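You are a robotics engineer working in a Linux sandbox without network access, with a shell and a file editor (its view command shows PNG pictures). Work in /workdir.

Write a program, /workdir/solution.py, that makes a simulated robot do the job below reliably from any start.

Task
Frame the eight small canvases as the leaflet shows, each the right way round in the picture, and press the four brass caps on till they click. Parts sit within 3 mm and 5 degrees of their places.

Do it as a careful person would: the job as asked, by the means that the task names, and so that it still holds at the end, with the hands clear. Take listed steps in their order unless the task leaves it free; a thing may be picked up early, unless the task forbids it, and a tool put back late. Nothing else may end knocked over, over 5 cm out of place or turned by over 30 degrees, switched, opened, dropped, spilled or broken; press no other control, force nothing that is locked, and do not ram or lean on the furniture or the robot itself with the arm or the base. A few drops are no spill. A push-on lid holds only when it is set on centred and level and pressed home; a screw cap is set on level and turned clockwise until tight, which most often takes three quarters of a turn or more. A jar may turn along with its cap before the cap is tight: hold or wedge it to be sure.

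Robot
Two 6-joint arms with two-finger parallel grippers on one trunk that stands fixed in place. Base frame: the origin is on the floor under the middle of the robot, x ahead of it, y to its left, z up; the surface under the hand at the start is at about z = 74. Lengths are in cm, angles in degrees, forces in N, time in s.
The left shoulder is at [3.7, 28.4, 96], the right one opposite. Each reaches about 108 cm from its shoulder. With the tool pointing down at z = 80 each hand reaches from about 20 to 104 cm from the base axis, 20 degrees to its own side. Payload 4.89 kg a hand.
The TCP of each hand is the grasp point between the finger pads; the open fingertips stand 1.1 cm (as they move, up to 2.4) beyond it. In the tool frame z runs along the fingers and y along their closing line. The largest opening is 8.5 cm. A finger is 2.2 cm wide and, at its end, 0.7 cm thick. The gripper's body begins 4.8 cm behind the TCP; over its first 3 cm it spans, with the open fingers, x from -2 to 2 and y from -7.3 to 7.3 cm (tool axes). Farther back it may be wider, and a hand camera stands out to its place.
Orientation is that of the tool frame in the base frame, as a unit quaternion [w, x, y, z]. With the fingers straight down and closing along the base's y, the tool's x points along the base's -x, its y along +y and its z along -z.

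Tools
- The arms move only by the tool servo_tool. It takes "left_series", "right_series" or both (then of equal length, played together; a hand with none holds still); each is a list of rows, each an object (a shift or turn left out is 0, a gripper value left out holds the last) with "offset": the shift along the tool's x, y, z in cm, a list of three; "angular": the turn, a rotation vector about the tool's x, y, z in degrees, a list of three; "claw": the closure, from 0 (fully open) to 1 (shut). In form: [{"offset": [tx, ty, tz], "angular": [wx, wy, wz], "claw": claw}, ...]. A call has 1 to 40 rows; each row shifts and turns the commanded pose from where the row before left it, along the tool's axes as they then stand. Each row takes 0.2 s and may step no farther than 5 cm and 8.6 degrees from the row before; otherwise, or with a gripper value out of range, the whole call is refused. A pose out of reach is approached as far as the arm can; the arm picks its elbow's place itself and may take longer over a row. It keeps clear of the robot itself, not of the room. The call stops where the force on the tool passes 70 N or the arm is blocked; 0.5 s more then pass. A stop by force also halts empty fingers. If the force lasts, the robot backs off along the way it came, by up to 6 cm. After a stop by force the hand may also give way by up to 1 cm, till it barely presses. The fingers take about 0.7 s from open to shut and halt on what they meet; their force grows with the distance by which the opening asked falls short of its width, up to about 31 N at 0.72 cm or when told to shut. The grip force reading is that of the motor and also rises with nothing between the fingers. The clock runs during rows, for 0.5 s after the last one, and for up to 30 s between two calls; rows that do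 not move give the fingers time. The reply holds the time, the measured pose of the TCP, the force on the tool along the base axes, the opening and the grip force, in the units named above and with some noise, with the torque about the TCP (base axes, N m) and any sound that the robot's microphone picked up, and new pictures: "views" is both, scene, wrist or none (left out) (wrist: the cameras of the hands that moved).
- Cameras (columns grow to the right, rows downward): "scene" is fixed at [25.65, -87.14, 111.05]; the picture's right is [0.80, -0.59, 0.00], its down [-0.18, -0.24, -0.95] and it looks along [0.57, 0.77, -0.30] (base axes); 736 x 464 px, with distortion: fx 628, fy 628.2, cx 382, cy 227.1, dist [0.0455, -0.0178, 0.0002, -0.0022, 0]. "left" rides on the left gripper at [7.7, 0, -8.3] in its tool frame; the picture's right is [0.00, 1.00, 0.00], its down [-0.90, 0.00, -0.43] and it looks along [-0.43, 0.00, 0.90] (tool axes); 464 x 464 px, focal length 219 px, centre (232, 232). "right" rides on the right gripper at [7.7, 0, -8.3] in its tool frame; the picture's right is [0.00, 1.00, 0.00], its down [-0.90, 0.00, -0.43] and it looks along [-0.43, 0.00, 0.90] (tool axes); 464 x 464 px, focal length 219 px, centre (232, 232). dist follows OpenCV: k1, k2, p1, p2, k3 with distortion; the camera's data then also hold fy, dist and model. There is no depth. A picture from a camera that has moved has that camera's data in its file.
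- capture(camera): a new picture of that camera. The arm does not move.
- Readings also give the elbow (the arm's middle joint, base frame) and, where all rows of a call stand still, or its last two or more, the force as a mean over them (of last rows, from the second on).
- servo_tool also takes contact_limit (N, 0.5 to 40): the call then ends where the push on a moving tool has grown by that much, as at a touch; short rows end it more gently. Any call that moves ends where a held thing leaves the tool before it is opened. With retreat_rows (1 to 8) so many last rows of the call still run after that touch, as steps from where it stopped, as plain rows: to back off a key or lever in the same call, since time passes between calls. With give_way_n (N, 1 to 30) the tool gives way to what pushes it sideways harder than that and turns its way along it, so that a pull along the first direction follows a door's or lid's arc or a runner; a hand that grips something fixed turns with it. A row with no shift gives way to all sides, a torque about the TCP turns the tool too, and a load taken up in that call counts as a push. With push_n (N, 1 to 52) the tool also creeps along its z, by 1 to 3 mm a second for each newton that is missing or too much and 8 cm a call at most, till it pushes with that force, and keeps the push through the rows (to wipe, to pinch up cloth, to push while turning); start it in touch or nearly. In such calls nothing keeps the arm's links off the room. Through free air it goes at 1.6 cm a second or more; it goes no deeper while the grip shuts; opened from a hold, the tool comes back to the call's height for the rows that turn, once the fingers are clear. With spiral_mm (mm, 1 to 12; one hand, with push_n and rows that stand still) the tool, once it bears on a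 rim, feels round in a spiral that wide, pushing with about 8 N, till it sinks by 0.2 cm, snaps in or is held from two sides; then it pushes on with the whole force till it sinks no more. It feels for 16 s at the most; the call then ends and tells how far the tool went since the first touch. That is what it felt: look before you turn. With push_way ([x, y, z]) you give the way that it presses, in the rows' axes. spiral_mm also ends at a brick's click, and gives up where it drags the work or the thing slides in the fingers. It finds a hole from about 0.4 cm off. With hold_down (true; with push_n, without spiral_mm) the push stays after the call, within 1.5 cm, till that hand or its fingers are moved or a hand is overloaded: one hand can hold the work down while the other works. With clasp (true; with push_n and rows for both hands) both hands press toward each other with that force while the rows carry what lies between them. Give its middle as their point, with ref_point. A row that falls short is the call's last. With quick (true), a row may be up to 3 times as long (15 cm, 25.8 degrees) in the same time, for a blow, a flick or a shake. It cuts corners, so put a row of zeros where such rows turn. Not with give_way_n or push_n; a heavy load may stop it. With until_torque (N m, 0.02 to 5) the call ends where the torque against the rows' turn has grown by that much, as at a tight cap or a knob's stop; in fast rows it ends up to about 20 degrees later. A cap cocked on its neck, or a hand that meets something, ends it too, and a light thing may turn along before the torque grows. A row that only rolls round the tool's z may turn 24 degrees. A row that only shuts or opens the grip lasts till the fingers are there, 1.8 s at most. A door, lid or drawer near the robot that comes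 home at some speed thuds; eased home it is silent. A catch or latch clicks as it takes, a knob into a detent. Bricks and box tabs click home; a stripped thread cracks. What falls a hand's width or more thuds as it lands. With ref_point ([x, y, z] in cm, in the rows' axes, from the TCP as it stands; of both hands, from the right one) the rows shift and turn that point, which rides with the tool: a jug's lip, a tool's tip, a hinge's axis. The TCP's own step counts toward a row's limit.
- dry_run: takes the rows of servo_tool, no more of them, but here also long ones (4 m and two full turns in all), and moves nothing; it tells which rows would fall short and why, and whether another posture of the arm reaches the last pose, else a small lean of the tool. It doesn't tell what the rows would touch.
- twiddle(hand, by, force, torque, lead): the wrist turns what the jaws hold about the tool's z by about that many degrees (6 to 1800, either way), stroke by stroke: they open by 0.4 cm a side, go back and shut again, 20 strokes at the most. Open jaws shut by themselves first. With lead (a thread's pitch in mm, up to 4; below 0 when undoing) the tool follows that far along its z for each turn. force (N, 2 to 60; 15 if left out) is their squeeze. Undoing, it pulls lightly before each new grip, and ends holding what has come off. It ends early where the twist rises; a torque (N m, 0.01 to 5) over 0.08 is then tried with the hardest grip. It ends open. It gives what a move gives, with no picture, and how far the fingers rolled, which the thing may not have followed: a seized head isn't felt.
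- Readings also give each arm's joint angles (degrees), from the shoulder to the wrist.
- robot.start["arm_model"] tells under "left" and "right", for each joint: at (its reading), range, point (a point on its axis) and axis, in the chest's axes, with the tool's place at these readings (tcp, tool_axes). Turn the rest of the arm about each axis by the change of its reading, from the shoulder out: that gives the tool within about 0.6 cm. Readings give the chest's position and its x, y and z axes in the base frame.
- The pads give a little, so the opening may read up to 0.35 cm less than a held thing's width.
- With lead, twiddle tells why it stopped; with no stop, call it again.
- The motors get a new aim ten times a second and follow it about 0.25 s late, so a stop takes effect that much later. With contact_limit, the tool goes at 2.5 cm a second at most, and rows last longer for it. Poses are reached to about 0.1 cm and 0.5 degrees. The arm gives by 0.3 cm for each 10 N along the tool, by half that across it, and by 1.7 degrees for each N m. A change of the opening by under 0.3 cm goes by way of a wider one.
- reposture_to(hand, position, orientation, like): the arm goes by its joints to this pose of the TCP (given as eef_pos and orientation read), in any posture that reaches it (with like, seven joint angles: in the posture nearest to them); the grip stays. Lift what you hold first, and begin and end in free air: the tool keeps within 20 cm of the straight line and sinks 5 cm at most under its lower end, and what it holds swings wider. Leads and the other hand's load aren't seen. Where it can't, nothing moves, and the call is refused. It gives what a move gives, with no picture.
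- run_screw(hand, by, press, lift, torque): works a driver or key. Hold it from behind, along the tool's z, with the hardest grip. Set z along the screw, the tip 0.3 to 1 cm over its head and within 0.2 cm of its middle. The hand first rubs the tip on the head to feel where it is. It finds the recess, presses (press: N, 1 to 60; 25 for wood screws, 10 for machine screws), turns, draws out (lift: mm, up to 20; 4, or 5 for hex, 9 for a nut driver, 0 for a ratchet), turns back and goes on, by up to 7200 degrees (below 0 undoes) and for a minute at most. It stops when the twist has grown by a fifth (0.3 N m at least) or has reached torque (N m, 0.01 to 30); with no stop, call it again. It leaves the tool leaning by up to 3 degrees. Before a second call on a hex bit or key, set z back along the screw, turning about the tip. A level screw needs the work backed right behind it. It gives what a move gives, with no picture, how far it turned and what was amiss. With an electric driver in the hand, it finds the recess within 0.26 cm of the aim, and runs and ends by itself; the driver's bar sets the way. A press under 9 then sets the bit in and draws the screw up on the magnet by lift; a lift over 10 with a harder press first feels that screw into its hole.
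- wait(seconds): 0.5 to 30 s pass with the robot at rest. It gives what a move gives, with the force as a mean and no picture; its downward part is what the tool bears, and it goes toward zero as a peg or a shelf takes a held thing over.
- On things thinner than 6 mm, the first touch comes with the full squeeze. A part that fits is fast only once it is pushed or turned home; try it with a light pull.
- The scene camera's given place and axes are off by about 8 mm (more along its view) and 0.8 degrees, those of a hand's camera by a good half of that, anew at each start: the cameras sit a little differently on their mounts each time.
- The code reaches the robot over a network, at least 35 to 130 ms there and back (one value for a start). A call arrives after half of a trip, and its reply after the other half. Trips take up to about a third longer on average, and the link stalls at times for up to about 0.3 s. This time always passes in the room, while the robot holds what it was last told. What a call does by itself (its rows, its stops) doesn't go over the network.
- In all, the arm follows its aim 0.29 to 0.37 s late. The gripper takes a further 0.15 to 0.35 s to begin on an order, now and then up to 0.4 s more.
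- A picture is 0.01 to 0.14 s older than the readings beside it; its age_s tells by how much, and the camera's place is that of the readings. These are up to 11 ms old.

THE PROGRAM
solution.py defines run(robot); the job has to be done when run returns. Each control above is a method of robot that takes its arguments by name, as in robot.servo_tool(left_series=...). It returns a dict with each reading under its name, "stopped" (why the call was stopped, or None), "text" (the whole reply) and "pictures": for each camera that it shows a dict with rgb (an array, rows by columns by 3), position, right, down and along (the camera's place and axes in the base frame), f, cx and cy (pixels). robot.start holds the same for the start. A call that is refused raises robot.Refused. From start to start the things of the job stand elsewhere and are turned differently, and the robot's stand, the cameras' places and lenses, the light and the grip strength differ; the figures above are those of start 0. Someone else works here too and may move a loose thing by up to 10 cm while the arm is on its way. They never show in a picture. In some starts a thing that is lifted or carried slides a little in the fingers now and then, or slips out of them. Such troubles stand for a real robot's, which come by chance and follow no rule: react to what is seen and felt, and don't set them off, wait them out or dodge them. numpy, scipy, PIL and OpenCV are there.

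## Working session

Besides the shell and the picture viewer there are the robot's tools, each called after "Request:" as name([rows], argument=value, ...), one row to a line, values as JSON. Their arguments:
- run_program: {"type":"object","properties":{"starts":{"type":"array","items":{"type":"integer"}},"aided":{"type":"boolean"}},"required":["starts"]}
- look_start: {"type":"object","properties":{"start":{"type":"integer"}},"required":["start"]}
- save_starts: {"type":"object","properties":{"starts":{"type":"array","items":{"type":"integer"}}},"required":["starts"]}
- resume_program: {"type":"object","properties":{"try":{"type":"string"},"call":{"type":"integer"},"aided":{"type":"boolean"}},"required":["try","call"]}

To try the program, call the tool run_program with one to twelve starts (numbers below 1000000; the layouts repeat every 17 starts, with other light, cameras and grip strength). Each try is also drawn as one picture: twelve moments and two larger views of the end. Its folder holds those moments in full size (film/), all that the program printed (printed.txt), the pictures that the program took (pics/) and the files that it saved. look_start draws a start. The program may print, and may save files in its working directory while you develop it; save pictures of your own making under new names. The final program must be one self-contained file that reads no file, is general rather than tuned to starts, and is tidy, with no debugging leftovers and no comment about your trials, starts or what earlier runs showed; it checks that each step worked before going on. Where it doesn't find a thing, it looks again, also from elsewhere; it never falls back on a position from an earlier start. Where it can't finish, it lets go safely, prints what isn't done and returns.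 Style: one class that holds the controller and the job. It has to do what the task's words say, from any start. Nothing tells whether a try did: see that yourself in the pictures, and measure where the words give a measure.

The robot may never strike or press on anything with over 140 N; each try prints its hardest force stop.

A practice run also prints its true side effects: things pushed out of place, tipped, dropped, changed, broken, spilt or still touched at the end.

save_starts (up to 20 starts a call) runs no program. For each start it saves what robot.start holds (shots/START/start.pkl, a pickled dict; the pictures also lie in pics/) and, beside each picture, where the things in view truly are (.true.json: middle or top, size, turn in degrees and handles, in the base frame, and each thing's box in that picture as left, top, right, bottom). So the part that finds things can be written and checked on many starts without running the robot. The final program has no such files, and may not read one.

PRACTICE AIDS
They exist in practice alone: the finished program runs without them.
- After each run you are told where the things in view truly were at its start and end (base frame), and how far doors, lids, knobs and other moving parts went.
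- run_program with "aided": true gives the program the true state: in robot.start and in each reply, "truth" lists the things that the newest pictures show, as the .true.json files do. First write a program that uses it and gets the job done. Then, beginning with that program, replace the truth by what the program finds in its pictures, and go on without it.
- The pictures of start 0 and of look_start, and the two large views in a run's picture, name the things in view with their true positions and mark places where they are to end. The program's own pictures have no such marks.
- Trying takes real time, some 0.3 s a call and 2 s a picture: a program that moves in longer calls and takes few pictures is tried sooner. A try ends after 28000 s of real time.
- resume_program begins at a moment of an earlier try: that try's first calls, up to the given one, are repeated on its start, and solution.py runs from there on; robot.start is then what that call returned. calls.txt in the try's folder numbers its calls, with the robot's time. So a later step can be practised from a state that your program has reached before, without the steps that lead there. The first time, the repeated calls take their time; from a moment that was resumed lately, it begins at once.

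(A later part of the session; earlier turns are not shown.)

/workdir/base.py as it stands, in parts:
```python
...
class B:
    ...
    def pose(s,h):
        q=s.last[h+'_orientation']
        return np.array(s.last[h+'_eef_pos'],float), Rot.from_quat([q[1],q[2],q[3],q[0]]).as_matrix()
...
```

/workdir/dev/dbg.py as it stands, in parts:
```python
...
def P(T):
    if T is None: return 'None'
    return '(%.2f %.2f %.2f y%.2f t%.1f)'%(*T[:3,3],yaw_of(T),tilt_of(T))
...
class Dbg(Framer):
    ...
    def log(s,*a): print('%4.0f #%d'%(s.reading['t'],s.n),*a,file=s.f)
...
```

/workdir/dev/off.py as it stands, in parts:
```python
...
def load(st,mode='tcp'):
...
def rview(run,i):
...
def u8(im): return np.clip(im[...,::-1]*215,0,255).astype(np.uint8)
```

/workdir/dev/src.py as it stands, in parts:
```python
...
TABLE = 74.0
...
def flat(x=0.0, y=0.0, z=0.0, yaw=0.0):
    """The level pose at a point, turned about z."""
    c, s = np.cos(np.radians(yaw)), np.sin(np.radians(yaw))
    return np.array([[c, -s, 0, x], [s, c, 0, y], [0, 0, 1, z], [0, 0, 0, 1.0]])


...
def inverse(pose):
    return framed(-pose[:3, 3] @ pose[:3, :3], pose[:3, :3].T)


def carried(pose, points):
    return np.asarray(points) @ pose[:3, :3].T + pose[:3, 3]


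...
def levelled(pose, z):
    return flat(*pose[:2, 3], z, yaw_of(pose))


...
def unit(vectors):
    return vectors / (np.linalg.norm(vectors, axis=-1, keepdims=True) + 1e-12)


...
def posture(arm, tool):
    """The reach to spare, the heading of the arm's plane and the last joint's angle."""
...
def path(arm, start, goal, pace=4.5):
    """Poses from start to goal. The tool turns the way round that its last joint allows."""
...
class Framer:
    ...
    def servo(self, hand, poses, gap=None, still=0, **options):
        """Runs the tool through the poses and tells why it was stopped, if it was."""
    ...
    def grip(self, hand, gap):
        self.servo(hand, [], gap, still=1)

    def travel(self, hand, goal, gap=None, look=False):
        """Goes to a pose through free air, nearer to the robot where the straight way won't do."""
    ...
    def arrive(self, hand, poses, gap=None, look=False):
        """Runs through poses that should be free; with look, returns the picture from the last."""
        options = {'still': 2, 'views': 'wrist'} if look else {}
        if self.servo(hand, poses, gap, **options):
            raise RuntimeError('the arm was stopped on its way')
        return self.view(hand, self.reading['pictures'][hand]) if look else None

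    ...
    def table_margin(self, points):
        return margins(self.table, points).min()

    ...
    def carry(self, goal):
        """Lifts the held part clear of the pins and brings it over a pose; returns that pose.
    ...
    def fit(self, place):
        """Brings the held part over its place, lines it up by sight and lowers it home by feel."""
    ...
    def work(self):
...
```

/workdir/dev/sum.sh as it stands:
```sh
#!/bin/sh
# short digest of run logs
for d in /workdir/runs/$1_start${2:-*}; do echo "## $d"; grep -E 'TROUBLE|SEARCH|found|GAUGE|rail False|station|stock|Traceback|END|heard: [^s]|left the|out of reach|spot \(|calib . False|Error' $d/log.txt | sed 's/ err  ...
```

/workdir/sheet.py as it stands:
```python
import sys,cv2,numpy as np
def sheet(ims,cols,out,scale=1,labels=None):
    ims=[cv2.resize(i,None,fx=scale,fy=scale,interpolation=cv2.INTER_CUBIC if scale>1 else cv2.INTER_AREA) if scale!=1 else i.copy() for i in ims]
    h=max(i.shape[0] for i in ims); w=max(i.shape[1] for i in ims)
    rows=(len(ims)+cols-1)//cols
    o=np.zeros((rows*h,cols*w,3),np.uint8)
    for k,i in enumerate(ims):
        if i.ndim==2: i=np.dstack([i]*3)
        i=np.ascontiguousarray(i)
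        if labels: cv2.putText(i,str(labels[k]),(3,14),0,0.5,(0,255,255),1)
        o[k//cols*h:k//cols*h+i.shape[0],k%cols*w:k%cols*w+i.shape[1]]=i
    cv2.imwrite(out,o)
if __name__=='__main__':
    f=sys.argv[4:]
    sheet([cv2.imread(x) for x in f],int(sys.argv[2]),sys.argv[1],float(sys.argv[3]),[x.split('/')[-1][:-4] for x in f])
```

View /workdir/runs/024_start24/film.png

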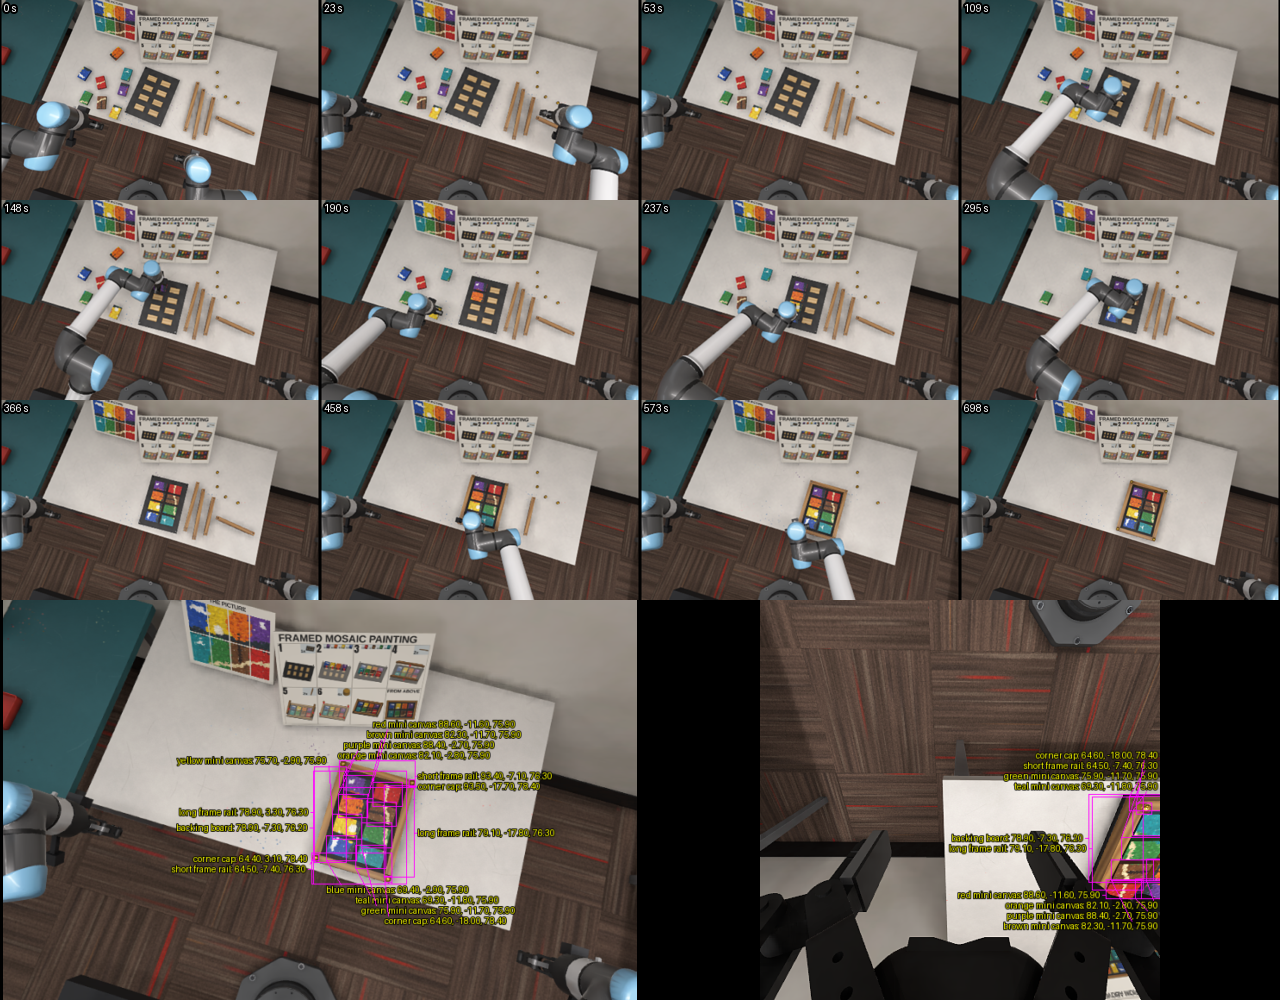

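```bash
cd /workdir; sh dev/sum.sh 024 '*' 150 | grep -v "station\|stock" | head -90; ls; ls start0 start0/pics
```

```text
## /workdir/runs/024_start18
 402 #167   servo raised it slipped out of the fingers stopped in row 12 (left hand): the held thing left the tool; the commanded pose is now the meas
 402 #167   servo left 0.10 F [.20 -1.20 .50] T [0 0 -.03] gap 0.03 stopped in row 12 (left hand): the held thing left the tool; 
 402 #167 TROUBLE RuntimeError('it slipped out of the fingers')
 405 #169 SEARCH teal (89.24 -2.89 y-179.31) TRUE [91.0, 5.9] z74.0 y-146.0 t9
 412 #172 found teal roll 0 (91.02 5.83 74.71 y-145.42 t9.6) TRUE [91.0, 5.9] z74.0 y-146.0 t9
 458 #194   GAUGE [.02 .02 .14 0 0 .21] (86.48 -24.62 74.15 y-0.92) TRUE [86.4, -24.6] z74.0 y-1.0 t0
 498 #220   GAUGE [-.02 .01 .11 0 0 -.14] (87.57 -29.56 74.11 y176.70) TRUE [87.5, -29.6] z74.0 y-3.0 t0
 500 #221 TROUBLE RuntimeError('it slipped out of the fingers')
 502 #223 SEARCH long rail (87.52 -29.68 y176.53) TRUE [87.3, -29.0] z74.0 y-4.0 t0
 508 #226 found long rail roll 0 (87.28 -29.04 y176.36) TRUE [87.3, -29.0] z74.0 y-4.0 t0
 526 #232   GAUGE [-.03 -.02 .10 0 0 .24] (87.35 -29.10 74.12 y176.43) TRUE [87.3, -29.1] z74.0 y-4.0 t0
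 566 #256   GAUGE [-.01 -.01 .12 0 0 -.09] (77.33 -51.46 74.12 y133.23 t0.2) TRUE [77.3, -51.5] z74.0 y-47.0 t0
 689 #325   servo raised it slipped out of the fingers stopped in row 4 (right hand): the held thing left the tool; the commanded pose is now the meas
 689 #325   servo left -0.04 F [.30 .50 -.50] T [.01 .05 -.02] gap 0.0 stopped in row 4 (right hand): the held thing left the tool; 
 689 #325 TROUBLE RuntimeError('it slipped out of the fingers')
 739 #349   servo raised it slipped out of the fingers stopped in row 9 (right hand): the held thing left the tool; the commanded pose is now the meas
 739 #349   servo left 0.06 F [0 -.10 .60] T [0 0 -.03] gap 0.0 stopped in row 9 (right hand): the held thing left the tool; 
 739 #349 TROUBLE RuntimeError('it slipped out of the fingers')
 742 #351 SEARCH cap (90.15 -44.56 y0.05) TRUE [90.1, -44.5] z74.0 y53.0 t0
 749 #354 found cap roll 0 (90.14 -44.53 y0.49) TRUE [90.1, -44.5] z74.0 y53.0 t0
 782 #369 SEARCH cap (93.50 -18.53 y23.69) TRUE [93.3, -18.5] z77.5 y87.0 t0
 788 #372 found cap roll 90 (94.87 -22.87 y-13.66) TRUE [93.3, -18.5] z77.5 y87.0 t0
 788 #372 plan cap (94.87 -22.87 y-13.66) right tipping place None spot (87.00 -42.00 y180.00) 4.0s
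 822 #385 SEARCH cap (87.00 -42.00 y180.00) TRUE [93.3, -18.5] z77.5 y87.0 t0
 833 #389 found cap roll 0 (87.00 -43.07 y0.07) TRUE [93.3, -18.5] z77.5 y87.0 t0
 833 #389 SEARCH cap (87.00 -43.07 y0.07) TRUE [93.3, -18.5] z77.5 y87.0 t0
 841 #392 found cap roll 0 (86.99 -43.07 y-2.72) TRUE [93.3, -18.5] z77.5 y87.0 t0
 885 #409 END real 1290s cpu 132s
## /workdir/runs/024_start21
 584 #279   GAUGE [-.02 .02 .12 0 0 .09] (77.65 -28.50 74.12 y177.21 t0.3) TRUE [77.6, -28.4] z74.0 y-3.0 t0
 744 #360 END real 1142s cpu 115s
## /workdir/runs/024_start24
 376 #161   GAUGE [.04 0 .16 0 0 .17] (83.27 -12.17 74.14 y0.93 t0.3) TRUE [83.2, -12.1] z74.0 y1.0 t0
 386 #168   rail False 3.51:0.36/5.7
 418 #188   GAUGE [.04 -.02 .16 0 0 -.12] (80.09 -17.24 74.16 y3.76 t0.2) TRUE [80.0, -17.2] z74.0 y4.0 t0
 453 #209   GAUGE [-.03 .01 .15 0 0 -.03] (79.13 -39.10 74.15 y82.13) TRUE [79.1, -39.0] z74.0 y-98.0 t0
 698 #329 END real 1081s cpu 103s
## /workdir/runs/024_start25
 272 #108   GAUGE [0 .10 -.02 .53 0 0] (72.12 -12.04 76.64 y-90.15 t0.3) TRUE [72.1, -12.0] z76.7 y-90.0 t0
 395 #172   GAUGE [.02 -.01 .14 0 0 -.19] (81.15 -26.87 74.15 y-0.77 t0.2) TRUE [81.1, -26.9] z74.0 y-1.0 t0
 429 #193   GAUGE [.01 .02 .15 0 0 .22] (82.03 -21.57 74.15 y1.23 t0.3) TRUE [82.0, -21.6] z74.0 y1.0 t0
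 464 #215   GAUGE [.04 0 .12 0 0 -.16] (78.09 -34.02 74.12 y7.21 t0.1) TRUE [78.1, -34.0] z74.0 y7.0 t0
 499 #241   GAUGE [.01 .01 .15 0 0 .01] (86.13 -50.40 74.14 y7.45 t0.1) TRUE [86.1, -50.4] z74.0 y7.0 t0
 660 #323 END real 996s cpu 99s
## /workdir/runs/024_start26
 250 #94   GAUGE [0 -.09 -.37 -3.69 0 0] (80.19 21.09 76.43 y-89.27 t3.5) TRUE [80.2, 21.1] z76.2 y-89.0 t4
 443 #196   GAUGE [-.01 .01 .11 0 0 .21] (86.93 -11.23 74.11 y0.07) TRUE [86.9, -11.2] z74.0 y0.0 t0
 667 #316 plan cap (101.10 -16.89 y-2.41) right (0, 24, 0) place None spot (75.00 -12.00 y0.00) 1.4s
 732 #346 END real 1116s cpu 104s
## /workdir/runs/024_start27
 171 #56 TROUBLE RuntimeError('it slipped out of the fingers')
 173 #58 SEARCH orange (80.53 3.75 y-87.25) TRUE [81.2, 5.6] z75.1 y-84.0 t11
 179 #61 found orange roll 0 (81.13 5.48 75.85 y-84.71 t11.2) TRUE [81.2, 5.6] z75.1 y-84.0 t11
 196 #69   GAUGE [.04 0 .03 0 -1.09 0] (80.51 3.85 76.80 y-87.74 t1.1) TRUE [80.5, 3.9] z76.7 y-88.0 t1
 357 #154   GAUGE [0 .06 -.40 -.42 0 0] (71.32 9.68 76.48 y-87.38 t0.5) TRUE [71.3, 9.7] z76.4 y-87.0 t0
 384 #169   GAUGE [0 .06 -.54 2.62 0 0] (70.97 16.14 76.10 y-87.02 t2.6) TRUE [70.9, 16.1] z76.0 y-87.0 t3
 411 #183   GAUGE [.02 0 .10 0 0 -.02] (90.16 -12.51 74.11 y0.86 t0.3) TRUE [90.2, -12.5] z74.0 y1.0 t0
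 451 #205   GAUGE [-.03 0 .11 0 0 -.15] (78.91 -17.74 74.11 y174.58) TRUE [78.9, -17.8] z74.0 y-5.0 t0
 458 #208   GAUGE [-.01 -.01 -.41 0 -2.12 .11] (89.65 7.35 78.73 y92.82 t2.2) TRUE [89.6, 7.4] z78.1 y-87.0 t2
 515 #248   rail False 2.22:0.04/-0.8 2.15:-0.04/-0.5 2.11:0.01/2.2 2.11:-0.01/3.7
 570 #280 plan short rail (106.15 -33.80 y82.40) right (0, 0, 22) place None spot (90.00 -48.00 y0.00) 1.4s
 586 #286   GAUGE [-.05 .14 -.10 0 0 -.05] (106.06 -33.88 73.94 y82.39 t0.1) TRUE [106.0, -33.9] z74.0 y82.0 t3
 639 #325   rail False 2.31:0.02/-1.1 2.08:0.03/-0.4 1.95:0.04/-0.5 1.83:-0.02/-0.2 1.71:0.01/-0.8 1.33:-0.01/-1.0 1.21:-0.08/1.8 1.19:-0.10/3.6 1.40:
 785 #400 TROUBLE RuntimeError('it slipped out of the fingers')
 787 #402 SEARCH cap (97.28 -36.40 y0.37) TRUE [89.1, -26.4] z77.5 y-99.0 t0
 793 #405 found cap roll 90 (97.19 -41.82 y177.71) TRUE [89.1, -26.4] z77.5 y-99.0 t0
 793 #405 plan cap (97.19 -41.82 y177.71) right (90, -6, 0) place None spot (90.00 -42.00 y-90.00) 2.3s
 822 #418 SEARCH cap (90.00 -42.00 y-90.00) TRUE [89.1, -26.4] z77.5 y-99.0 t0
 828 #421 found cap roll 90 (90.09 -41.78 y-91.10) TRUE [89.1, -26.4] z77.5 y-99.0 t0
 828 #421 plan cap (90.09 -41.78 y-91.10) right tipping place None spot (87.00 -42.00 y180.00) 2.0s
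 854 #434 SEARCH cap (87.00 -42.00 y180.00) TRUE [89.1, -26.4] z77.5 y-99.0 t0
 865 #438 found cap roll 0 (87.06 -42.88 y0.80) TRUE [89.1, -26.4] z77.5 y-99.0 t0
 865 #438 SEARCH cap (87.06 -42.88 y0.80) TRUE [89.1, -26.4] z77.5 y-99.0 t0
 873 #441 found cap roll 0 (87.04 -42.87 y-1.35) TRUE [89.1, -26.4] z77.5 y-99.0 t0
 912 #458 END real 1435s cpu 130s
__pycache__
base.py
dev
lay.py
m1.py
m2.py
meas.py
pics
runs
sheet.py
shots
solution.py
start0
t1.py
t2.py
t3.py
v
x.pkl
start0:
pics

start0/pics:
000_left.json
000_left.png
000_right.json
000_right.png
000_scene.json
000_scene.png
```

```bash
cd /workdir; ls v | head -50; ls shots | head -30
```

```text
a.png
b.png
lay.png
s0.png
s12.png
s6.png
0
1
10
11
12
13
14
15
16
2
3
4
5
6
7
8
9
```

```bash
cd /workdir; ls runs | head -20; ls runs/001_start0 runs/001_start0/pics runs/002_start*/pics 2>/dev/null | head -60; python - <<'E'
import json,glob
for s in (0,1,2):
    f=glob.glob(f'/workdir/shots/{s}/pics/*scene*.true.json')[0]; d=json.load(open(f))
    L=d if isinstance(d,list) else d.get('things',d)
    print(s,[x for x in L if 'board' in str(x)][:1], [k for k in d] if isinstance(d,dict) else '')
E
```

```text
002_start0
003_start0
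004_start1
005_start0
006_start0
007_start0
008_start0
008_start1
008_start10
008_start11
008_start14
008_start15
008_start3
008_start4
008_start5
008_start7
008_start8
008_start9
009_start0
010_start0
runs/002_start0/pics:
000_left.json
000_left.png
000_right.json
000_right.png
000_scene.json
000_scene.png
001_right.json
001_right.png
002_left.json
002_left.png
003_left.json
003_left.png
005_left.json
005_left.png
006_left.json
006_left.png
008_left.json
008_left.png
010_left.json
010_left.png
011_left.json
011_left.png
013_left.json
013_left.png
014_left.json
014_left.png
015_left.json
015_left.png
017_right.json
017_right.png
018_right.json
018_right.png
019_right.json
019_right.png
021_right.json
021_right.png
023_right.json
023_right.png
024_right.json
024_right.png
0 [{'name': 'backing board', 'centre': [81.3, -1.7, 76.2], 'size': [30.9, 23.1, 4.4], 'yaw': -88.0, 'tilt': 0, 'foot_top_z': [74.0, 78.4], 'box': [248, 206, 460, 303]}] ['time_s', 'things']
1 [{'name': 'backing board', 'centre': [84.2, -4.0, 76.2], 'size': [30.9, 23.1, 4.4], 'yaw': -154.0, 'tilt': 0, 'foot_top_z': [74.0, 78.4], 'box': [312, 131, 436, 280]}] ['time_s', 'things']
2 [{'name': 'backing board', 'centre': [78.6, 3.0, 76.2], 'size': [30.9, 23.1, 4.4], 'yaw': -13.0, 'tilt': 0, 'foot_top_z': [74.0, 78.4], 'box': [301, 174, 461, 360]}] ['time_s', 'things']
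```

View /workdir/start0/pics/000_scene.png

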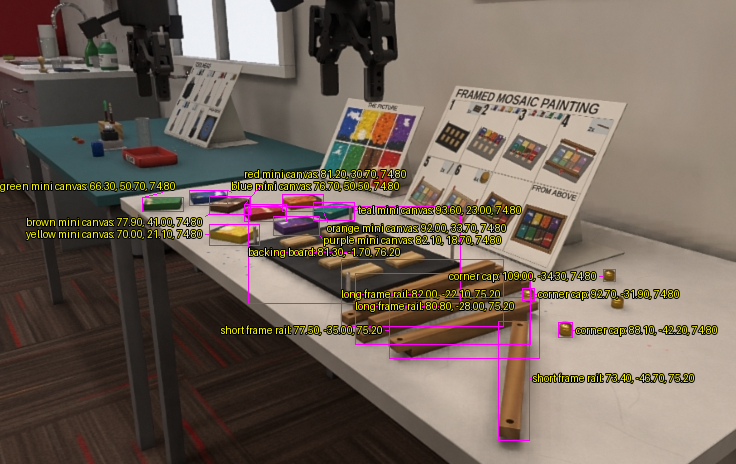

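```bash
cd /workdir; python - <<'E'
import cv2,glob,numpy as np,sys
sys.path.insert(0,'dev')
from off import *
ims=[u8(rview('024s24',i).image) for i in (10,16)]
fs=sorted(glob.glob('runs/002_start0/pics/*_right.png')+glob.glob('runs/002_start0/pics/*_left.png'))
print(len(fs))
sheet([cv2.resize(cv2.imread(f),(232,232)) for f in fs],8,'v/b.png',1,[f[-13:] for f in fs])
sheet([cv2.resize(np.uint8(255*(i/255.)**.6),None,fx=1.6,fy=1.6,interpolation=cv2.INTER_CUBIC)[:560] for i in ims],2,'v/a.png',1,['a','b'])
E
```

```text
19
```

View /workdir/v/a.png

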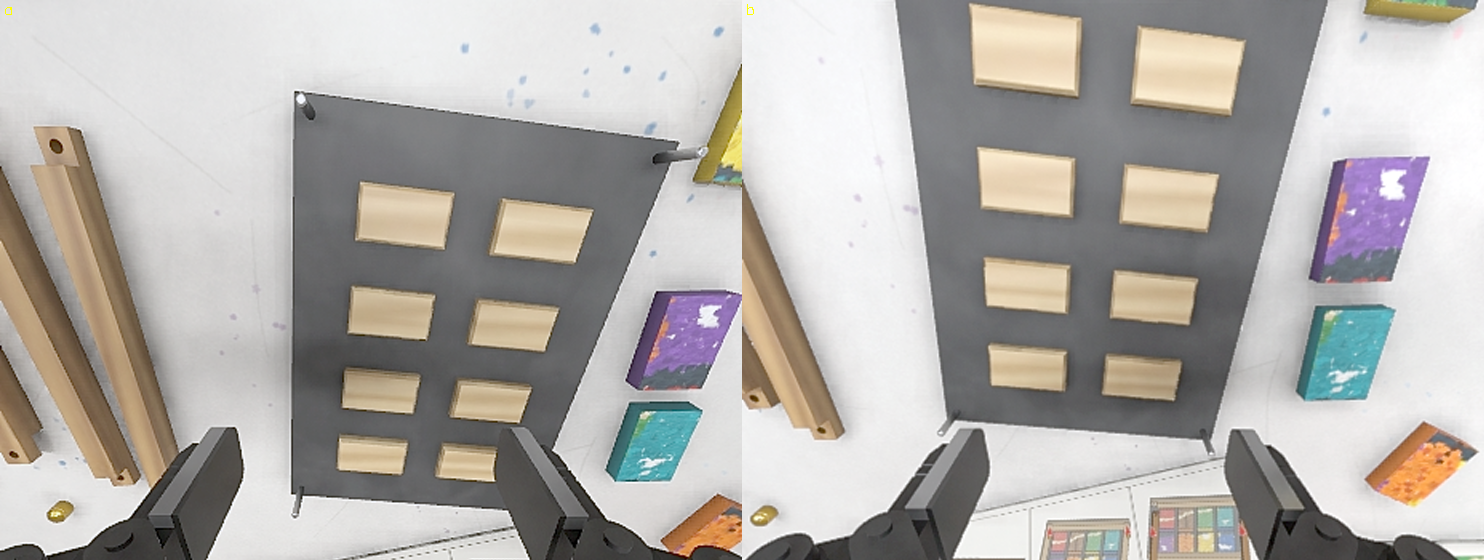

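View /workdir/v/b.png

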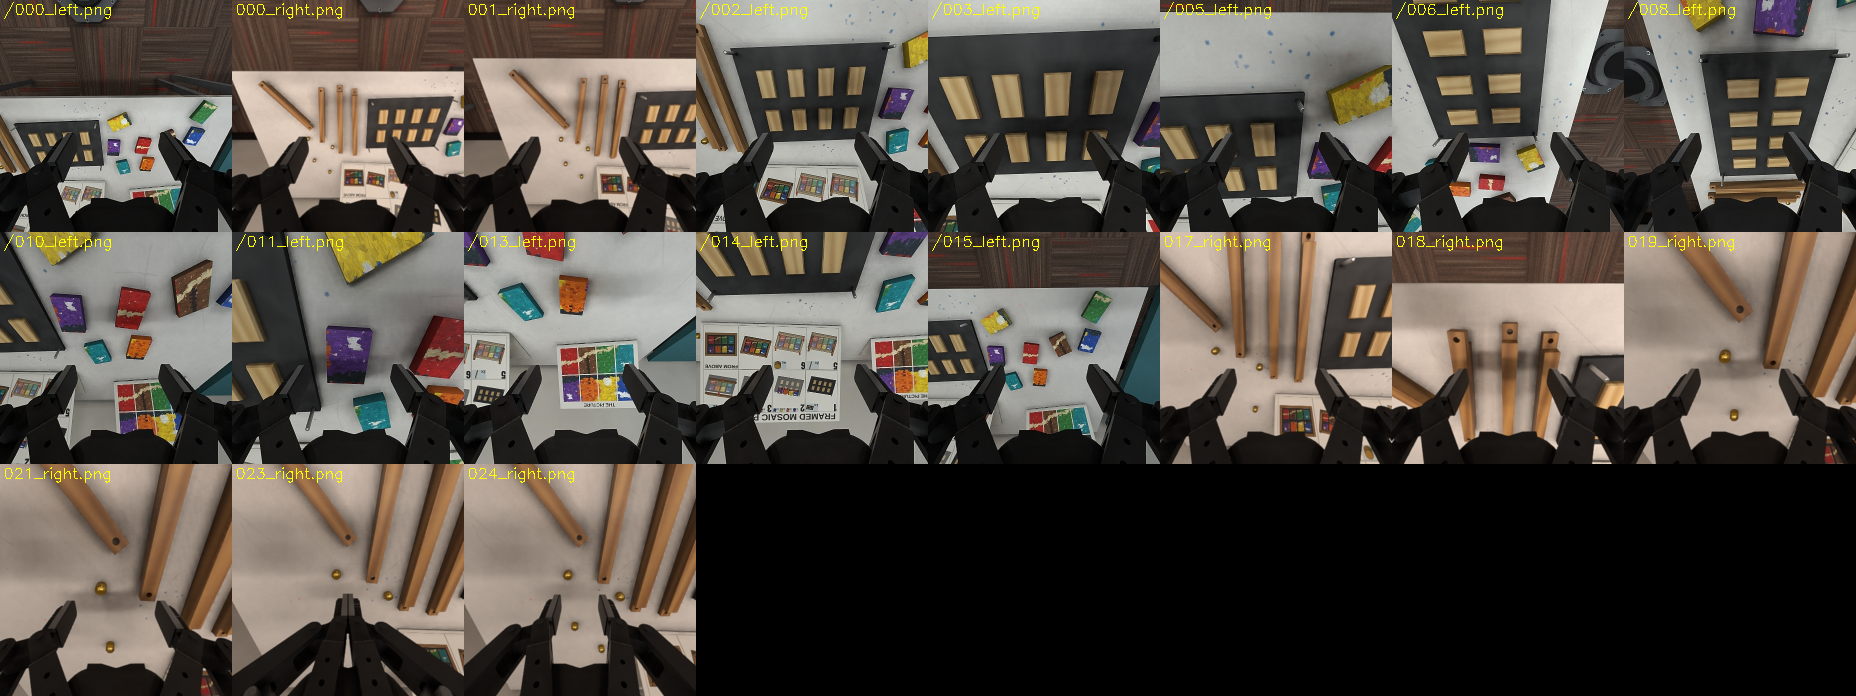

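```bash
cd /workdir/dev; cat > t_x.py <<'E'
import glob,re
for d in sorted(glob.glob('/workdir/runs/01[5-8]_start*')+glob.glob('/workdir/runs/02[2-9]_start*')):
    try: L=open(d+'/log.txt').read().split('\n')
    except: continue
    name=None
    for i,l in enumerate(L):
        if '=====' in l: name=l.split('===== ')[1]
        if 'TROUBLE' in l and 'slipped' in l:
            f=[x for x in L[i:] if ' found '+name in x][:1]
            print(d[-11:].replace('_start','s'),name,re.sub(r'.*found \w+( rail)?','',f[0])[:48] if f else None)
E
python t_x.py; cat exp_cap.py exp_rail.py
```

```text
/016s4 red  (81.41 38.48 74.00 y-67.52 t0.0) TRUE [81.4, 38
/016s4 brown  (82.50 -5.38 75.90 y1.53 t13.2) TRUE [82.5, -5.
/018s4 green  (69.64 46.69 74.00 y91.64 t0.0) TRUE [69.6, 46.
/018s9 purple  (79.30 37.15 74.00 y-5.17 t0.0) TRUE [79.3, 37.
/018s9 long rail  (93.11 11.72 75.12 y91.31 t3.1) TRUE [93.5, 11.
022s13 long rail  roll 0 (78.53 -13.40 74.00 y0.30 t0.0) TRUE [78
022s16 long rail  roll 0 (84.00 -17.11 74.00 y0.45 t0.0) TRUE [84
/022s2 purple  roll 0 (88.99 5.26 75.12 y-13.31 t0.3) TRUE [89
/022s2 teal  roll 0 (93.73 22.25 74.00 y-108.46 t0.0) TRUE [
/022s9 brown  roll 0 (70.36 36.02 74.00 y24.15 t0.0) TRUE [70
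023s14 purple  roll 0 (81.30 -4.42 75.98 y-31.64 t0.4) TRUE [8
023s16 purple  roll 0 (70.03 -5.06 75.91 y172.62 t10.8) TRUE [
023s16 short rail  roll 90 (81.98 -45.00 74.00 y-51.37 t0.0) TRUE 
023s22 purple  roll 0 (89.20 -6.16 75.93 y-5.84 t11.4) TRUE [8
024s18 teal  roll 0 (91.02 5.83 74.71 y-145.42 t9.6) TRUE [9
024s18 long rail  roll 0 (87.28 -29.04 74.00 y176.36 t0.0) TRUE [
024s18 cap  roll 0 (90.14 -44.53 74.00 y0.49 t0.0) TRUE [90
024s18 cap  roll 0 (90.14 -44.53 74.00 y0.49 t0.0) TRUE [90
024s27 orange  roll 0 (81.13 5.48 75.85 y-84.71 t11.2) TRUE [8
024s27 cap  roll 90 (97.19 -41.82 74.00 y177.71 t0.0) TRUE 
from src import *
import src
def go(d):
    d.take_stock()
    d.attempt('board',d.draw_board_near)
    offs=iter([(0.15,0),(0,0.25),(-0.2,-0.2),(0.05,-0.1),(0,0),(0,0),(0,0),(0,0),(0,0)]+[(0,0)]*30)
    old=d.seat_cap
    def sc(tool,entry):
        o=next(offs); d.log('OFFSET',o)
        tool=flat(*o)@tool
        d.move(d.held.hand,raised(tool,entry+0.4))
        r=old(tool,entry); d.log('seat_cap',r,d.clicked,'h %.2f'%(d.tool(d.held.hand)-tool)[2,3]) ; return r
    d.seat_cap=sc
    for c in d.parts[12:]:
        d.attempt('cap',d.bring,c)
from src import *
from dbg import V,P
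def trial(d,part,offs):
    plan=d.pick(part); held=d.held; hand=held.hand
    place=inverse(d.board.pose)@d.carry(d.board.pose@plan.place); entry=PIN_TOP-place[2,3]-part.low[0,2]; hi=entry+.8+part.low[0,2]
    end=np.sign(carried(inverse(held.seat),(5,0,0))[0])*(part.size[0]/2-1)
    for dx,near,far in offs:
        d.take_aim(place,hi); ideal=d.board.pose@place
        goal=ideal@flat(dx,(near+far)/2,0,np.degrees((near-far)/(2*end)))
        d.move(hand,raised(goal,hi)@inverse(held.seat)); d.line_up(raised(goal,entry+.4))
        def errs(): 
            e=carried(inverse(ideal)@part.pose,[(end,0,part.low[0,2]),(-end,0,part.low[0,2])]); return '%.2f %.2f %.2f z %.2f %.2f'%(e[0,0]-end,e[0,1],e[1,1],*(e[:,2]-entry-part.low[0,2]))
        tool=goal@inverse(held.seat)
        r=d.go(hand,raised(tool,entry-.5),.09,contact_limit=4)
        d.log('EXP',dx,near,far,'|',errs(),'STOP' if r else '','Tp %.2f'%(d.reading[hand+'_torque']@tool[:3,1]),'Tz %.2f'%d.reading[hand+'_torque'][2],'F',V(d.reading[hand+'_wrist_force']@ideal[:3,:3]))
        d.move(hand,raised(goal,hi)@inverse(held.seat),pace=.5)
    place=d.fit(plan.place); d.accept(part,place,d.let_go())
def cap(d,part):
    plan=d.pick(part); held=d.held; hand=held.hand
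    place=inverse(d.board.pose)@d.carry(d.board.pose@plan.place); entry=PIN_TOP-place[2,3]
    d.take_aim(place,entry+.8); goal=d.board.pose@place; tool=goal@inverse(held.seat)
    d.move(hand,raised(tool,entry+.8)); d.move(hand,raised(tool,entry+.3))
    for k,z in enumerate(np.arange(entry,-1.4,-.15)):
        d.servo(hand,[raised(tool,z)],still=3); F=d.reading[hand+'_mean force']
        d.log('CAP cmd %.2f'%z,V(step_between(goal,part.pose)[:3]),'F',V(F))
        if F[2]>33: break
    d.accept(part,place,d.let_go())
def go(d):
    d.take_stock(); d.board.pose = d.board.pose @ flat(yaw=0 if d.board.pose[0, 1] > 0 else 180); d.draw_board_near()
    A=[(0,0,0),(0,0,.1),(0,0,-.1),(0,.1,0),(0,-.1,0),(.1,0,0),(-.1,0,0),(0,0,.2),(0,0,-.2),(0,.2,0),(0,-.2,0),(.2,0,0),(-.2,0,0)]
    for k in range(8,12):
        if (k==8 and d.board.pose[1,3]<0) or (k==10 and d.board.pose[1,3]>=0): trial(d,d.parts[k],A)
        else: d.mount_part(d.parts[k])
    for k in range(12,16): d.log('=====cap'); cap(d,d.parts[k])
    d.park(d.working)
```

```bash
cd /workdir/dev; cat > exp_drop.py <<'E'
from src import *
from dbg import P
def go(d):
    rng=np.random.default_rng(int(abs(d.reading['left_eef_pos'][0]*1000+d.reading['right_eef_pos'][1]*77)))
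    count={}; fit=d.fit; arrive=d.arrive
    def arr(hand,poses,*a,**k):
        if d.held and poses:
            m=min(d.table_margin((p@d.held.seat)[None,:3,3]) for p in poses)
            if m<2.5: d.log('  MARGIN %.1f'%m,d.held.part.name,len(poses))
        return arrive(hand,poses,*a,**k)
    d.arrive=arr
    def f(place):
        held=d.held; part=held.part; n=count.get(id(part),0)
        if n>={'canvas':0,'rail':1,'cap':2}[part.kind]: return fit(place)
        count[id(part)]=n+1
        goal=d.carry(d.board.pose@place)
        if part.kind=='cap':
            for _ in range(50):
                p=(d.board.pose@flat(rng.uniform(-13,13),rng.uniform(-9.5,9.5)))[:2,3]
                to=flat(*(p-goal[:2,3]))@d.aim[held.hand]
                if posture(d.arms[held.hand],to)[0]>1: break
        else:
            s=rng.uniform(0.15,0.6); v=(held.origin-goal)[:2,3]
            if abs(carried(inverse(d.board.pose),goal[:3,3]+np.r_[unit(v)*3,0])[:2]/(15,11)).max()>1: v=(d.board.pose-goal)[:2,3]*1.6
            to=flat(*(s*v))@d.aim[held.hand]@flat(yaw=rng.uniform(-25,25))
        d.travel(held.hand,to)
        d.held=None; d.log('DROP',part.name,P(inverse(d.board.pose)@part.pose))
        d.servo(held.hand,[flat(*rng.normal(0,1,2))@to,to],held.width+1.2,still=3); d.grip(held.hand,0)
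        part.pose=levelled(part.pose,TABLE); part.troubles=0
        raise RuntimeError('test drop')
    d.fit=f
    d.work()
E
cp exp_drop.py exp.py; sed -i 's/TROUBLE|SEARCH/TROUBLE|DROP|MARGIN|SEARCH/' sum.sh
```

```text
(no output)
```

Request:
run_program(starts=[28,29,30,31], aided=true)

```text
start 28: the program ran to its end; ended at 1410 s after 395 calls; force stops 0; side effects: none; picture: runs/025_start28/film.png
truly, at the start (base frame, cm): backing board middle [83.8, 7.0, 76.2], turned -88.0 degrees; blue mini canvas middle [89.2, 50.2, 74.8], turned -34.0 degrees; yellow mini canvas middle [70.1, 29.1, 74.8], turned 95.0 degrees; orange mini canvas middle [91.1, 38.2, 74.8], turned -54.0 degrees; purple mini canvas middle [81.8, 28.3, 74.8], turned 98.0 degrees; teal mini canvas middle [94.6, 28.8, 74.8], turned -107.0 degrees; green mini canvas middle [75.4, 46.3, 74.8], turned -76.0 degrees; brown mini canvas middle [67.0, 36.5, 74.8], turned 88.0 degrees; red mini canvas middle [79.2, 37.4, 74.8], turned -71.0 degrees; long frame rail middle [84.7, -15.4, 75.2], turned 5.0 degrees; long frame rail middle [80.7, -21.2, 75.2], turned -4.0 degrees; short frame rail middle [102.6, -40.9, 75.2], turned 3.0 degrees; short frame rail middle [78.0, -45.6, 75.2], turned -19.0 degrees; corner cap middle [104.2, -24.5, 74.8], turned -81.0 degrees; corner cap middle [83.3, -27.8, 74.8], turned -11.0 degrees; corner cap middle [89.9, -29.8, 74.8], turned -59.0 degrees
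truly, at the end (base frame, cm): backing board middle [75.7, 2.9, 76.2], turned -87.0 degrees; blue mini canvas middle [79.8, 12.8, 75.9], turned -87.0 degrees; yellow mini canvas middle [80.0, 6.3, 75.9], turned -87.0 degrees; orange mini canvas middle [80.4, -0.1, 75.9], turned -87.0 degrees; purple mini canvas middle [80.7, -6.5, 75.9], turned -87.0 degrees; teal mini canvas middle [70.8, 12.3, 75.9], turned -87.0 degrees; green mini canvas middle [71.0, 5.8, 75.9], turned -87.0 degrees; brown mini canvas middle [71.3, -0.5, 75.9], turned -87.0 degrees; red mini canvas middle [71.6, -7.0, 75.9], turned -87.0 degrees; long frame rail middle [76.4, -7.6, 77.5], turned 93.0 degrees; long frame rail middle [65.1, 2.3, 76.3], turned 93.0 degrees; short frame rail middle [102.6, -40.9, 75.2], turned 3.0 degrees; short frame rail middle [78.0, -45.6, 75.2], turned -19.0 degrees; corner cap middle [104.2, -24.5, 74.8], turned -81.0 degrees; corner cap middle [83.3, -27.8, 74.8], turned -11.0 degrees; corner cap middle [89.9, -29.8, 74.8], turned -59.0 degrees
long rail: test drop
long rail: test drop
long rail: the fingers did not close on it
long rail: it is nowhere to be seen
long rail: it is nowhere to be seen
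long rail: it is nowhere to be seen
Not fitted: long rail, short rail, short rail, cap, cap, cap, cap

start 29: the program ran to its end; ended at 1113 s after 329 calls; force stops 0; side effects: long rail1 on the floor; picture: runs/025_start29/film.png
truly, at the start (base frame, cm): backing board middle [86.0, 3.3, 76.2], turned 95.0 degrees; blue mini canvas middle [77.2, 47.4, 74.8], turned -18.0 degrees; yellow mini canvas middle [68.9, 25.2, 74.8], turned 95.0 degrees; orange mini canvas middle [90.5, 43.0, 74.8], turned 82.0 degrees; purple mini canvas middle [79.4, 26.7, 74.8], turned -110.0 degrees; teal mini canvas middle [98.1, 25.8, 74.8], turned -77.0 degrees; green mini canvas middle [80.3, 61.4, 74.8], turned -25.0 degrees; brown mini canvas middle [67.2, 34.5, 74.8], turned 88.0 degrees; red mini canvas middle [78.4, 37.4, 74.8], turned -109.0 degrees; long frame rail middle [80.5, -16.8, 75.2], turned -3.0 degrees; long frame rail middle [78.6, -22.5, 75.2], turned -5.0 degrees; short frame rail middle [78.1, -29.4, 75.2], turned 3.0 degrees; short frame rail middle [73.8, -44.5, 75.2], turned 113.0 degrees; corner cap middle [98.1, -25.3, 74.8], turned 92.0 degrees; corner cap middle [103.2, -26.9, 74.8], turned -166.0 degrees; corner cap middle [97.8, -35.3, 74.8], turned 24.0 degrees
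truly, at the end (base frame, cm): backing board middle [78.2, -8.6, 76.2], turned 89.0 degrees; blue mini canvas middle [82.7, 1.1, 75.9], turned -91.0 degrees; yellow mini canvas middle [82.7, -5.4, 75.9], turned -91.0 degrees; orange mini canvas middle [82.7, -11.8, 75.9], turned -89.0 degrees; purple mini canvas middle [82.6, -18.3, 75.9], turned -91.0 degrees; teal mini canvas middle [73.9, 1.2, 75.9], turned -91.0 degrees; green mini canvas middle [73.9, -5.2, 75.9], turned -91.0 degrees; brown mini canvas middle [73.8, -11.6, 75.9], turned -91.0 degrees; red mini canvas middle [73.6, -18.0, 75.9], turned -91.0 degrees; long frame rail middle [67.7, -8.4, 76.3], turned 89.0 degrees; long frame rail middle [39.9, -4.9, 1.0], turned -109.0 degrees; short frame rail middle [78.1, -29.4, 75.2], turned 3.0 degrees; short frame rail middle [73.8, -44.5, 75.2], turned 113.0 degrees; corner cap middle [98.1, -25.3, 74.8], turned 92.0 degrees; corner cap middle [103.2, -26.9, 74.8], turned -166.0 degrees; corner cap middle [97.8, -35.3, 74.8], turned 24.0 degrees
long rail: test drop
long rail: test drop
long rail: no grip reaches it
long rail: no grip reaches it
long rail: there is no room to set it upright
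long rail: no grip reaches it
Not fitted: long rail, short rail, short rail, cap, cap, cap, cap

start 30: the program ran to its end; ended at 1106 s after 346 calls; force stops 0; side effects: long rail0 on the floor; picture: runs/025_start30/film.png
truly, at the start (base frame, cm): backing board middle [86.3, 7.4, 76.2], turned -93.0 degrees; blue mini canvas middle [82.6, 51.6, 74.8], turned -9.0 degrees; yellow mini canvas middle [68.9, 29.8, 74.8], turned -123.0 degrees; orange mini canvas middle [95.8, 42.2, 74.8], turned 99.0 degrees; purple mini canvas middle [82.5, 29.0, 74.8], turned 79.0 degrees; teal mini canvas middle [100.9, 29.7, 74.8], turned -63.0 degrees; green mini canvas middle [71.8, 51.5, 74.8], turned -160.0 degrees; brown mini canvas middle [69.5, 40.6, 74.8], turned -73.0 degrees; red mini canvas middle [81.8, 41.0, 74.8], turned -57.0 degrees; long frame rail middle [78.7, -13.4, 75.2], turned 0.0 degrees; long frame rail middle [81.4, -18.4, 75.2], turned -3.0 degrees; short frame rail middle [75.6, -26.5, 75.2], turned -13.0 degrees; short frame rail middle [72.3, -38.3, 75.2], turned -23.0 degrees; corner cap middle [92.0, -24.1, 74.8], turned -103.0 degrees; corner cap middle [89.8, -39.9, 74.8], turned -160.0 degrees; corner cap middle [94.1, -31.4, 74.8], turned 27.0 degrees
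truly, at the end (base frame, cm): backing board middle [76.1, -2.5, 76.2], turned -88.0 degrees; blue mini canvas middle [80.1, 7.3, 75.9], turned -88.0 degrees; yellow mini canvas middle [80.4, 0.9, 75.9], turned -88.0 degrees; orange mini canvas middle [80.7, -5.5, 75.9], turned -88.0 degrees; purple mini canvas middle [80.9, -11.9, 75.9], turned -88.0 degrees; teal mini canvas middle [71.4, 6.9, 75.9], turned -88.0 degrees; green mini canvas middle [71.6, 0.6, 75.9], turned -88.0 degrees; brown mini canvas middle [71.8, -5.9, 75.9], turned -89.0 degrees; red mini canvas middle [72.0, -12.3, 75.9], turned -88.0 degrees; long frame rail middle [24.0, -15.9, 1.2], turned -121.0 degrees; long frame rail middle [65.6, -2.9, 76.3], turned 92.0 degrees; short frame rail middle [86.6, -8.8, 76.3], turned -97.0 degrees; short frame rail middle [72.3, -38.3, 75.2], turned -23.0 degrees; corner cap middle [92.0, -24.1, 74.8], turned -103.0 degrees; corner cap middle [89.8, -39.9, 74.8], turned -160.0 degrees; corner cap middle [94.1, -31.4, 74.8], turned 27.0 degrees
long rail: test drop
long rail: test drop
long rail: it slipped out of the fingers
long rail: no grip reaches it
long rail: no grip reaches it
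long rail: no grip reaches it
Not fitted: long rail, short rail, short rail, cap, cap, cap, cap

start 31: the program ran to its end; ended at 1481 s after 423 calls; force stops 0; side effects: long rail1 on the floor; picture: runs/025_start31/film.png
truly, at the start (base frame, cm): backing board middle [82.5, -5.9, 76.2], turned -104.0 degrees; blue mini canvas middle [77.3, 41.7, 74.8], turned -14.0 degrees; yellow mini canvas middle [70.0, 16.5, 74.8], turned 86.0 degrees; orange mini canvas middle [97.2, 35.1, 74.8], turned 159.0 degrees; purple mini canvas middle [80.1, 18.1, 74.8], turned 95.0 degrees; teal mini canvas middle [92.4, 20.5, 74.8], turned -110.0 degrees; green mini canvas middle [67.3, 42.6, 74.8], turned 67.0 degrees; brown mini canvas middle [69.0, 28.6, 74.8], turned -155.0 degrees; red mini canvas middle [82.2, 30.1, 74.8], turned -62.0 degrees; long frame rail middle [87.0, -27.8, 75.2], turned 0.0 degrees; long frame rail middle [79.7, -31.8, 75.2], turned -1.0 degrees; short frame rail middle [75.4, -39.5, 75.2], turned 5.0 degrees; short frame rail middle [81.9, -51.3, 75.2], turned -168.0 degrees; corner cap middle [90.4, -37.7, 74.8], turned -86.0 degrees; corner cap middle [94.9, -41.2, 74.8], turned -88.0 degrees; corner cap middle [108.7, -35.2, 74.8], turned 122.0 degrees
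truly, at the end (base frame, cm): backing board middle [76.7, -6.5, 76.2], turned -89.0 degrees; blue mini canvas middle [80.8, 3.3, 75.9], turned -89.0 degrees; yellow mini canvas middle [81.0, -3.2, 75.9], turned -89.0 degrees; orange mini canvas middle [81.1, -9.6, 75.9], turned -89.0 degrees; purple mini canvas middle [81.3, -16.0, 75.9], turned -89.0 degrees; teal mini canvas middle [71.9, 3.1, 75.9], turned -89.0 degrees; green mini canvas middle [72.1, -3.4, 75.9], turned -89.0 degrees; brown mini canvas middle [72.3, -9.8, 75.9], turned -89.0 degrees; red mini canvas middle [72.5, -16.2, 75.9], turned -90.0 degrees; long frame rail middle [66.1, -6.7, 76.3], turned 91.0 degrees; long frame rail middle [33.6, -6.1, 3.6], turned -41.0 degrees; short frame rail middle [75.5, -39.5, 75.2], turned 3.0 degrees; short frame rail middle [81.9, -51.3, 75.2], turned -168.0 degrees; corner cap middle [90.4, -37.7, 74.8], turned -86.0 degrees; corner cap middle [94.9, -41.2, 74.8], turned -88.0 degrees; corner cap middle [108.7, -35.2, 74.8], turned 122.0 degrees
green: it slipped out of the fingers
long rail: test drop
long rail: test drop
long rail: no grip reaches it
long rail: no grip reaches it
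long rail: the fingers did not close on it
long rail: no grip reaches it
Not fitted: long rail, short rail, short rail, cap, cap, cap, cap
```

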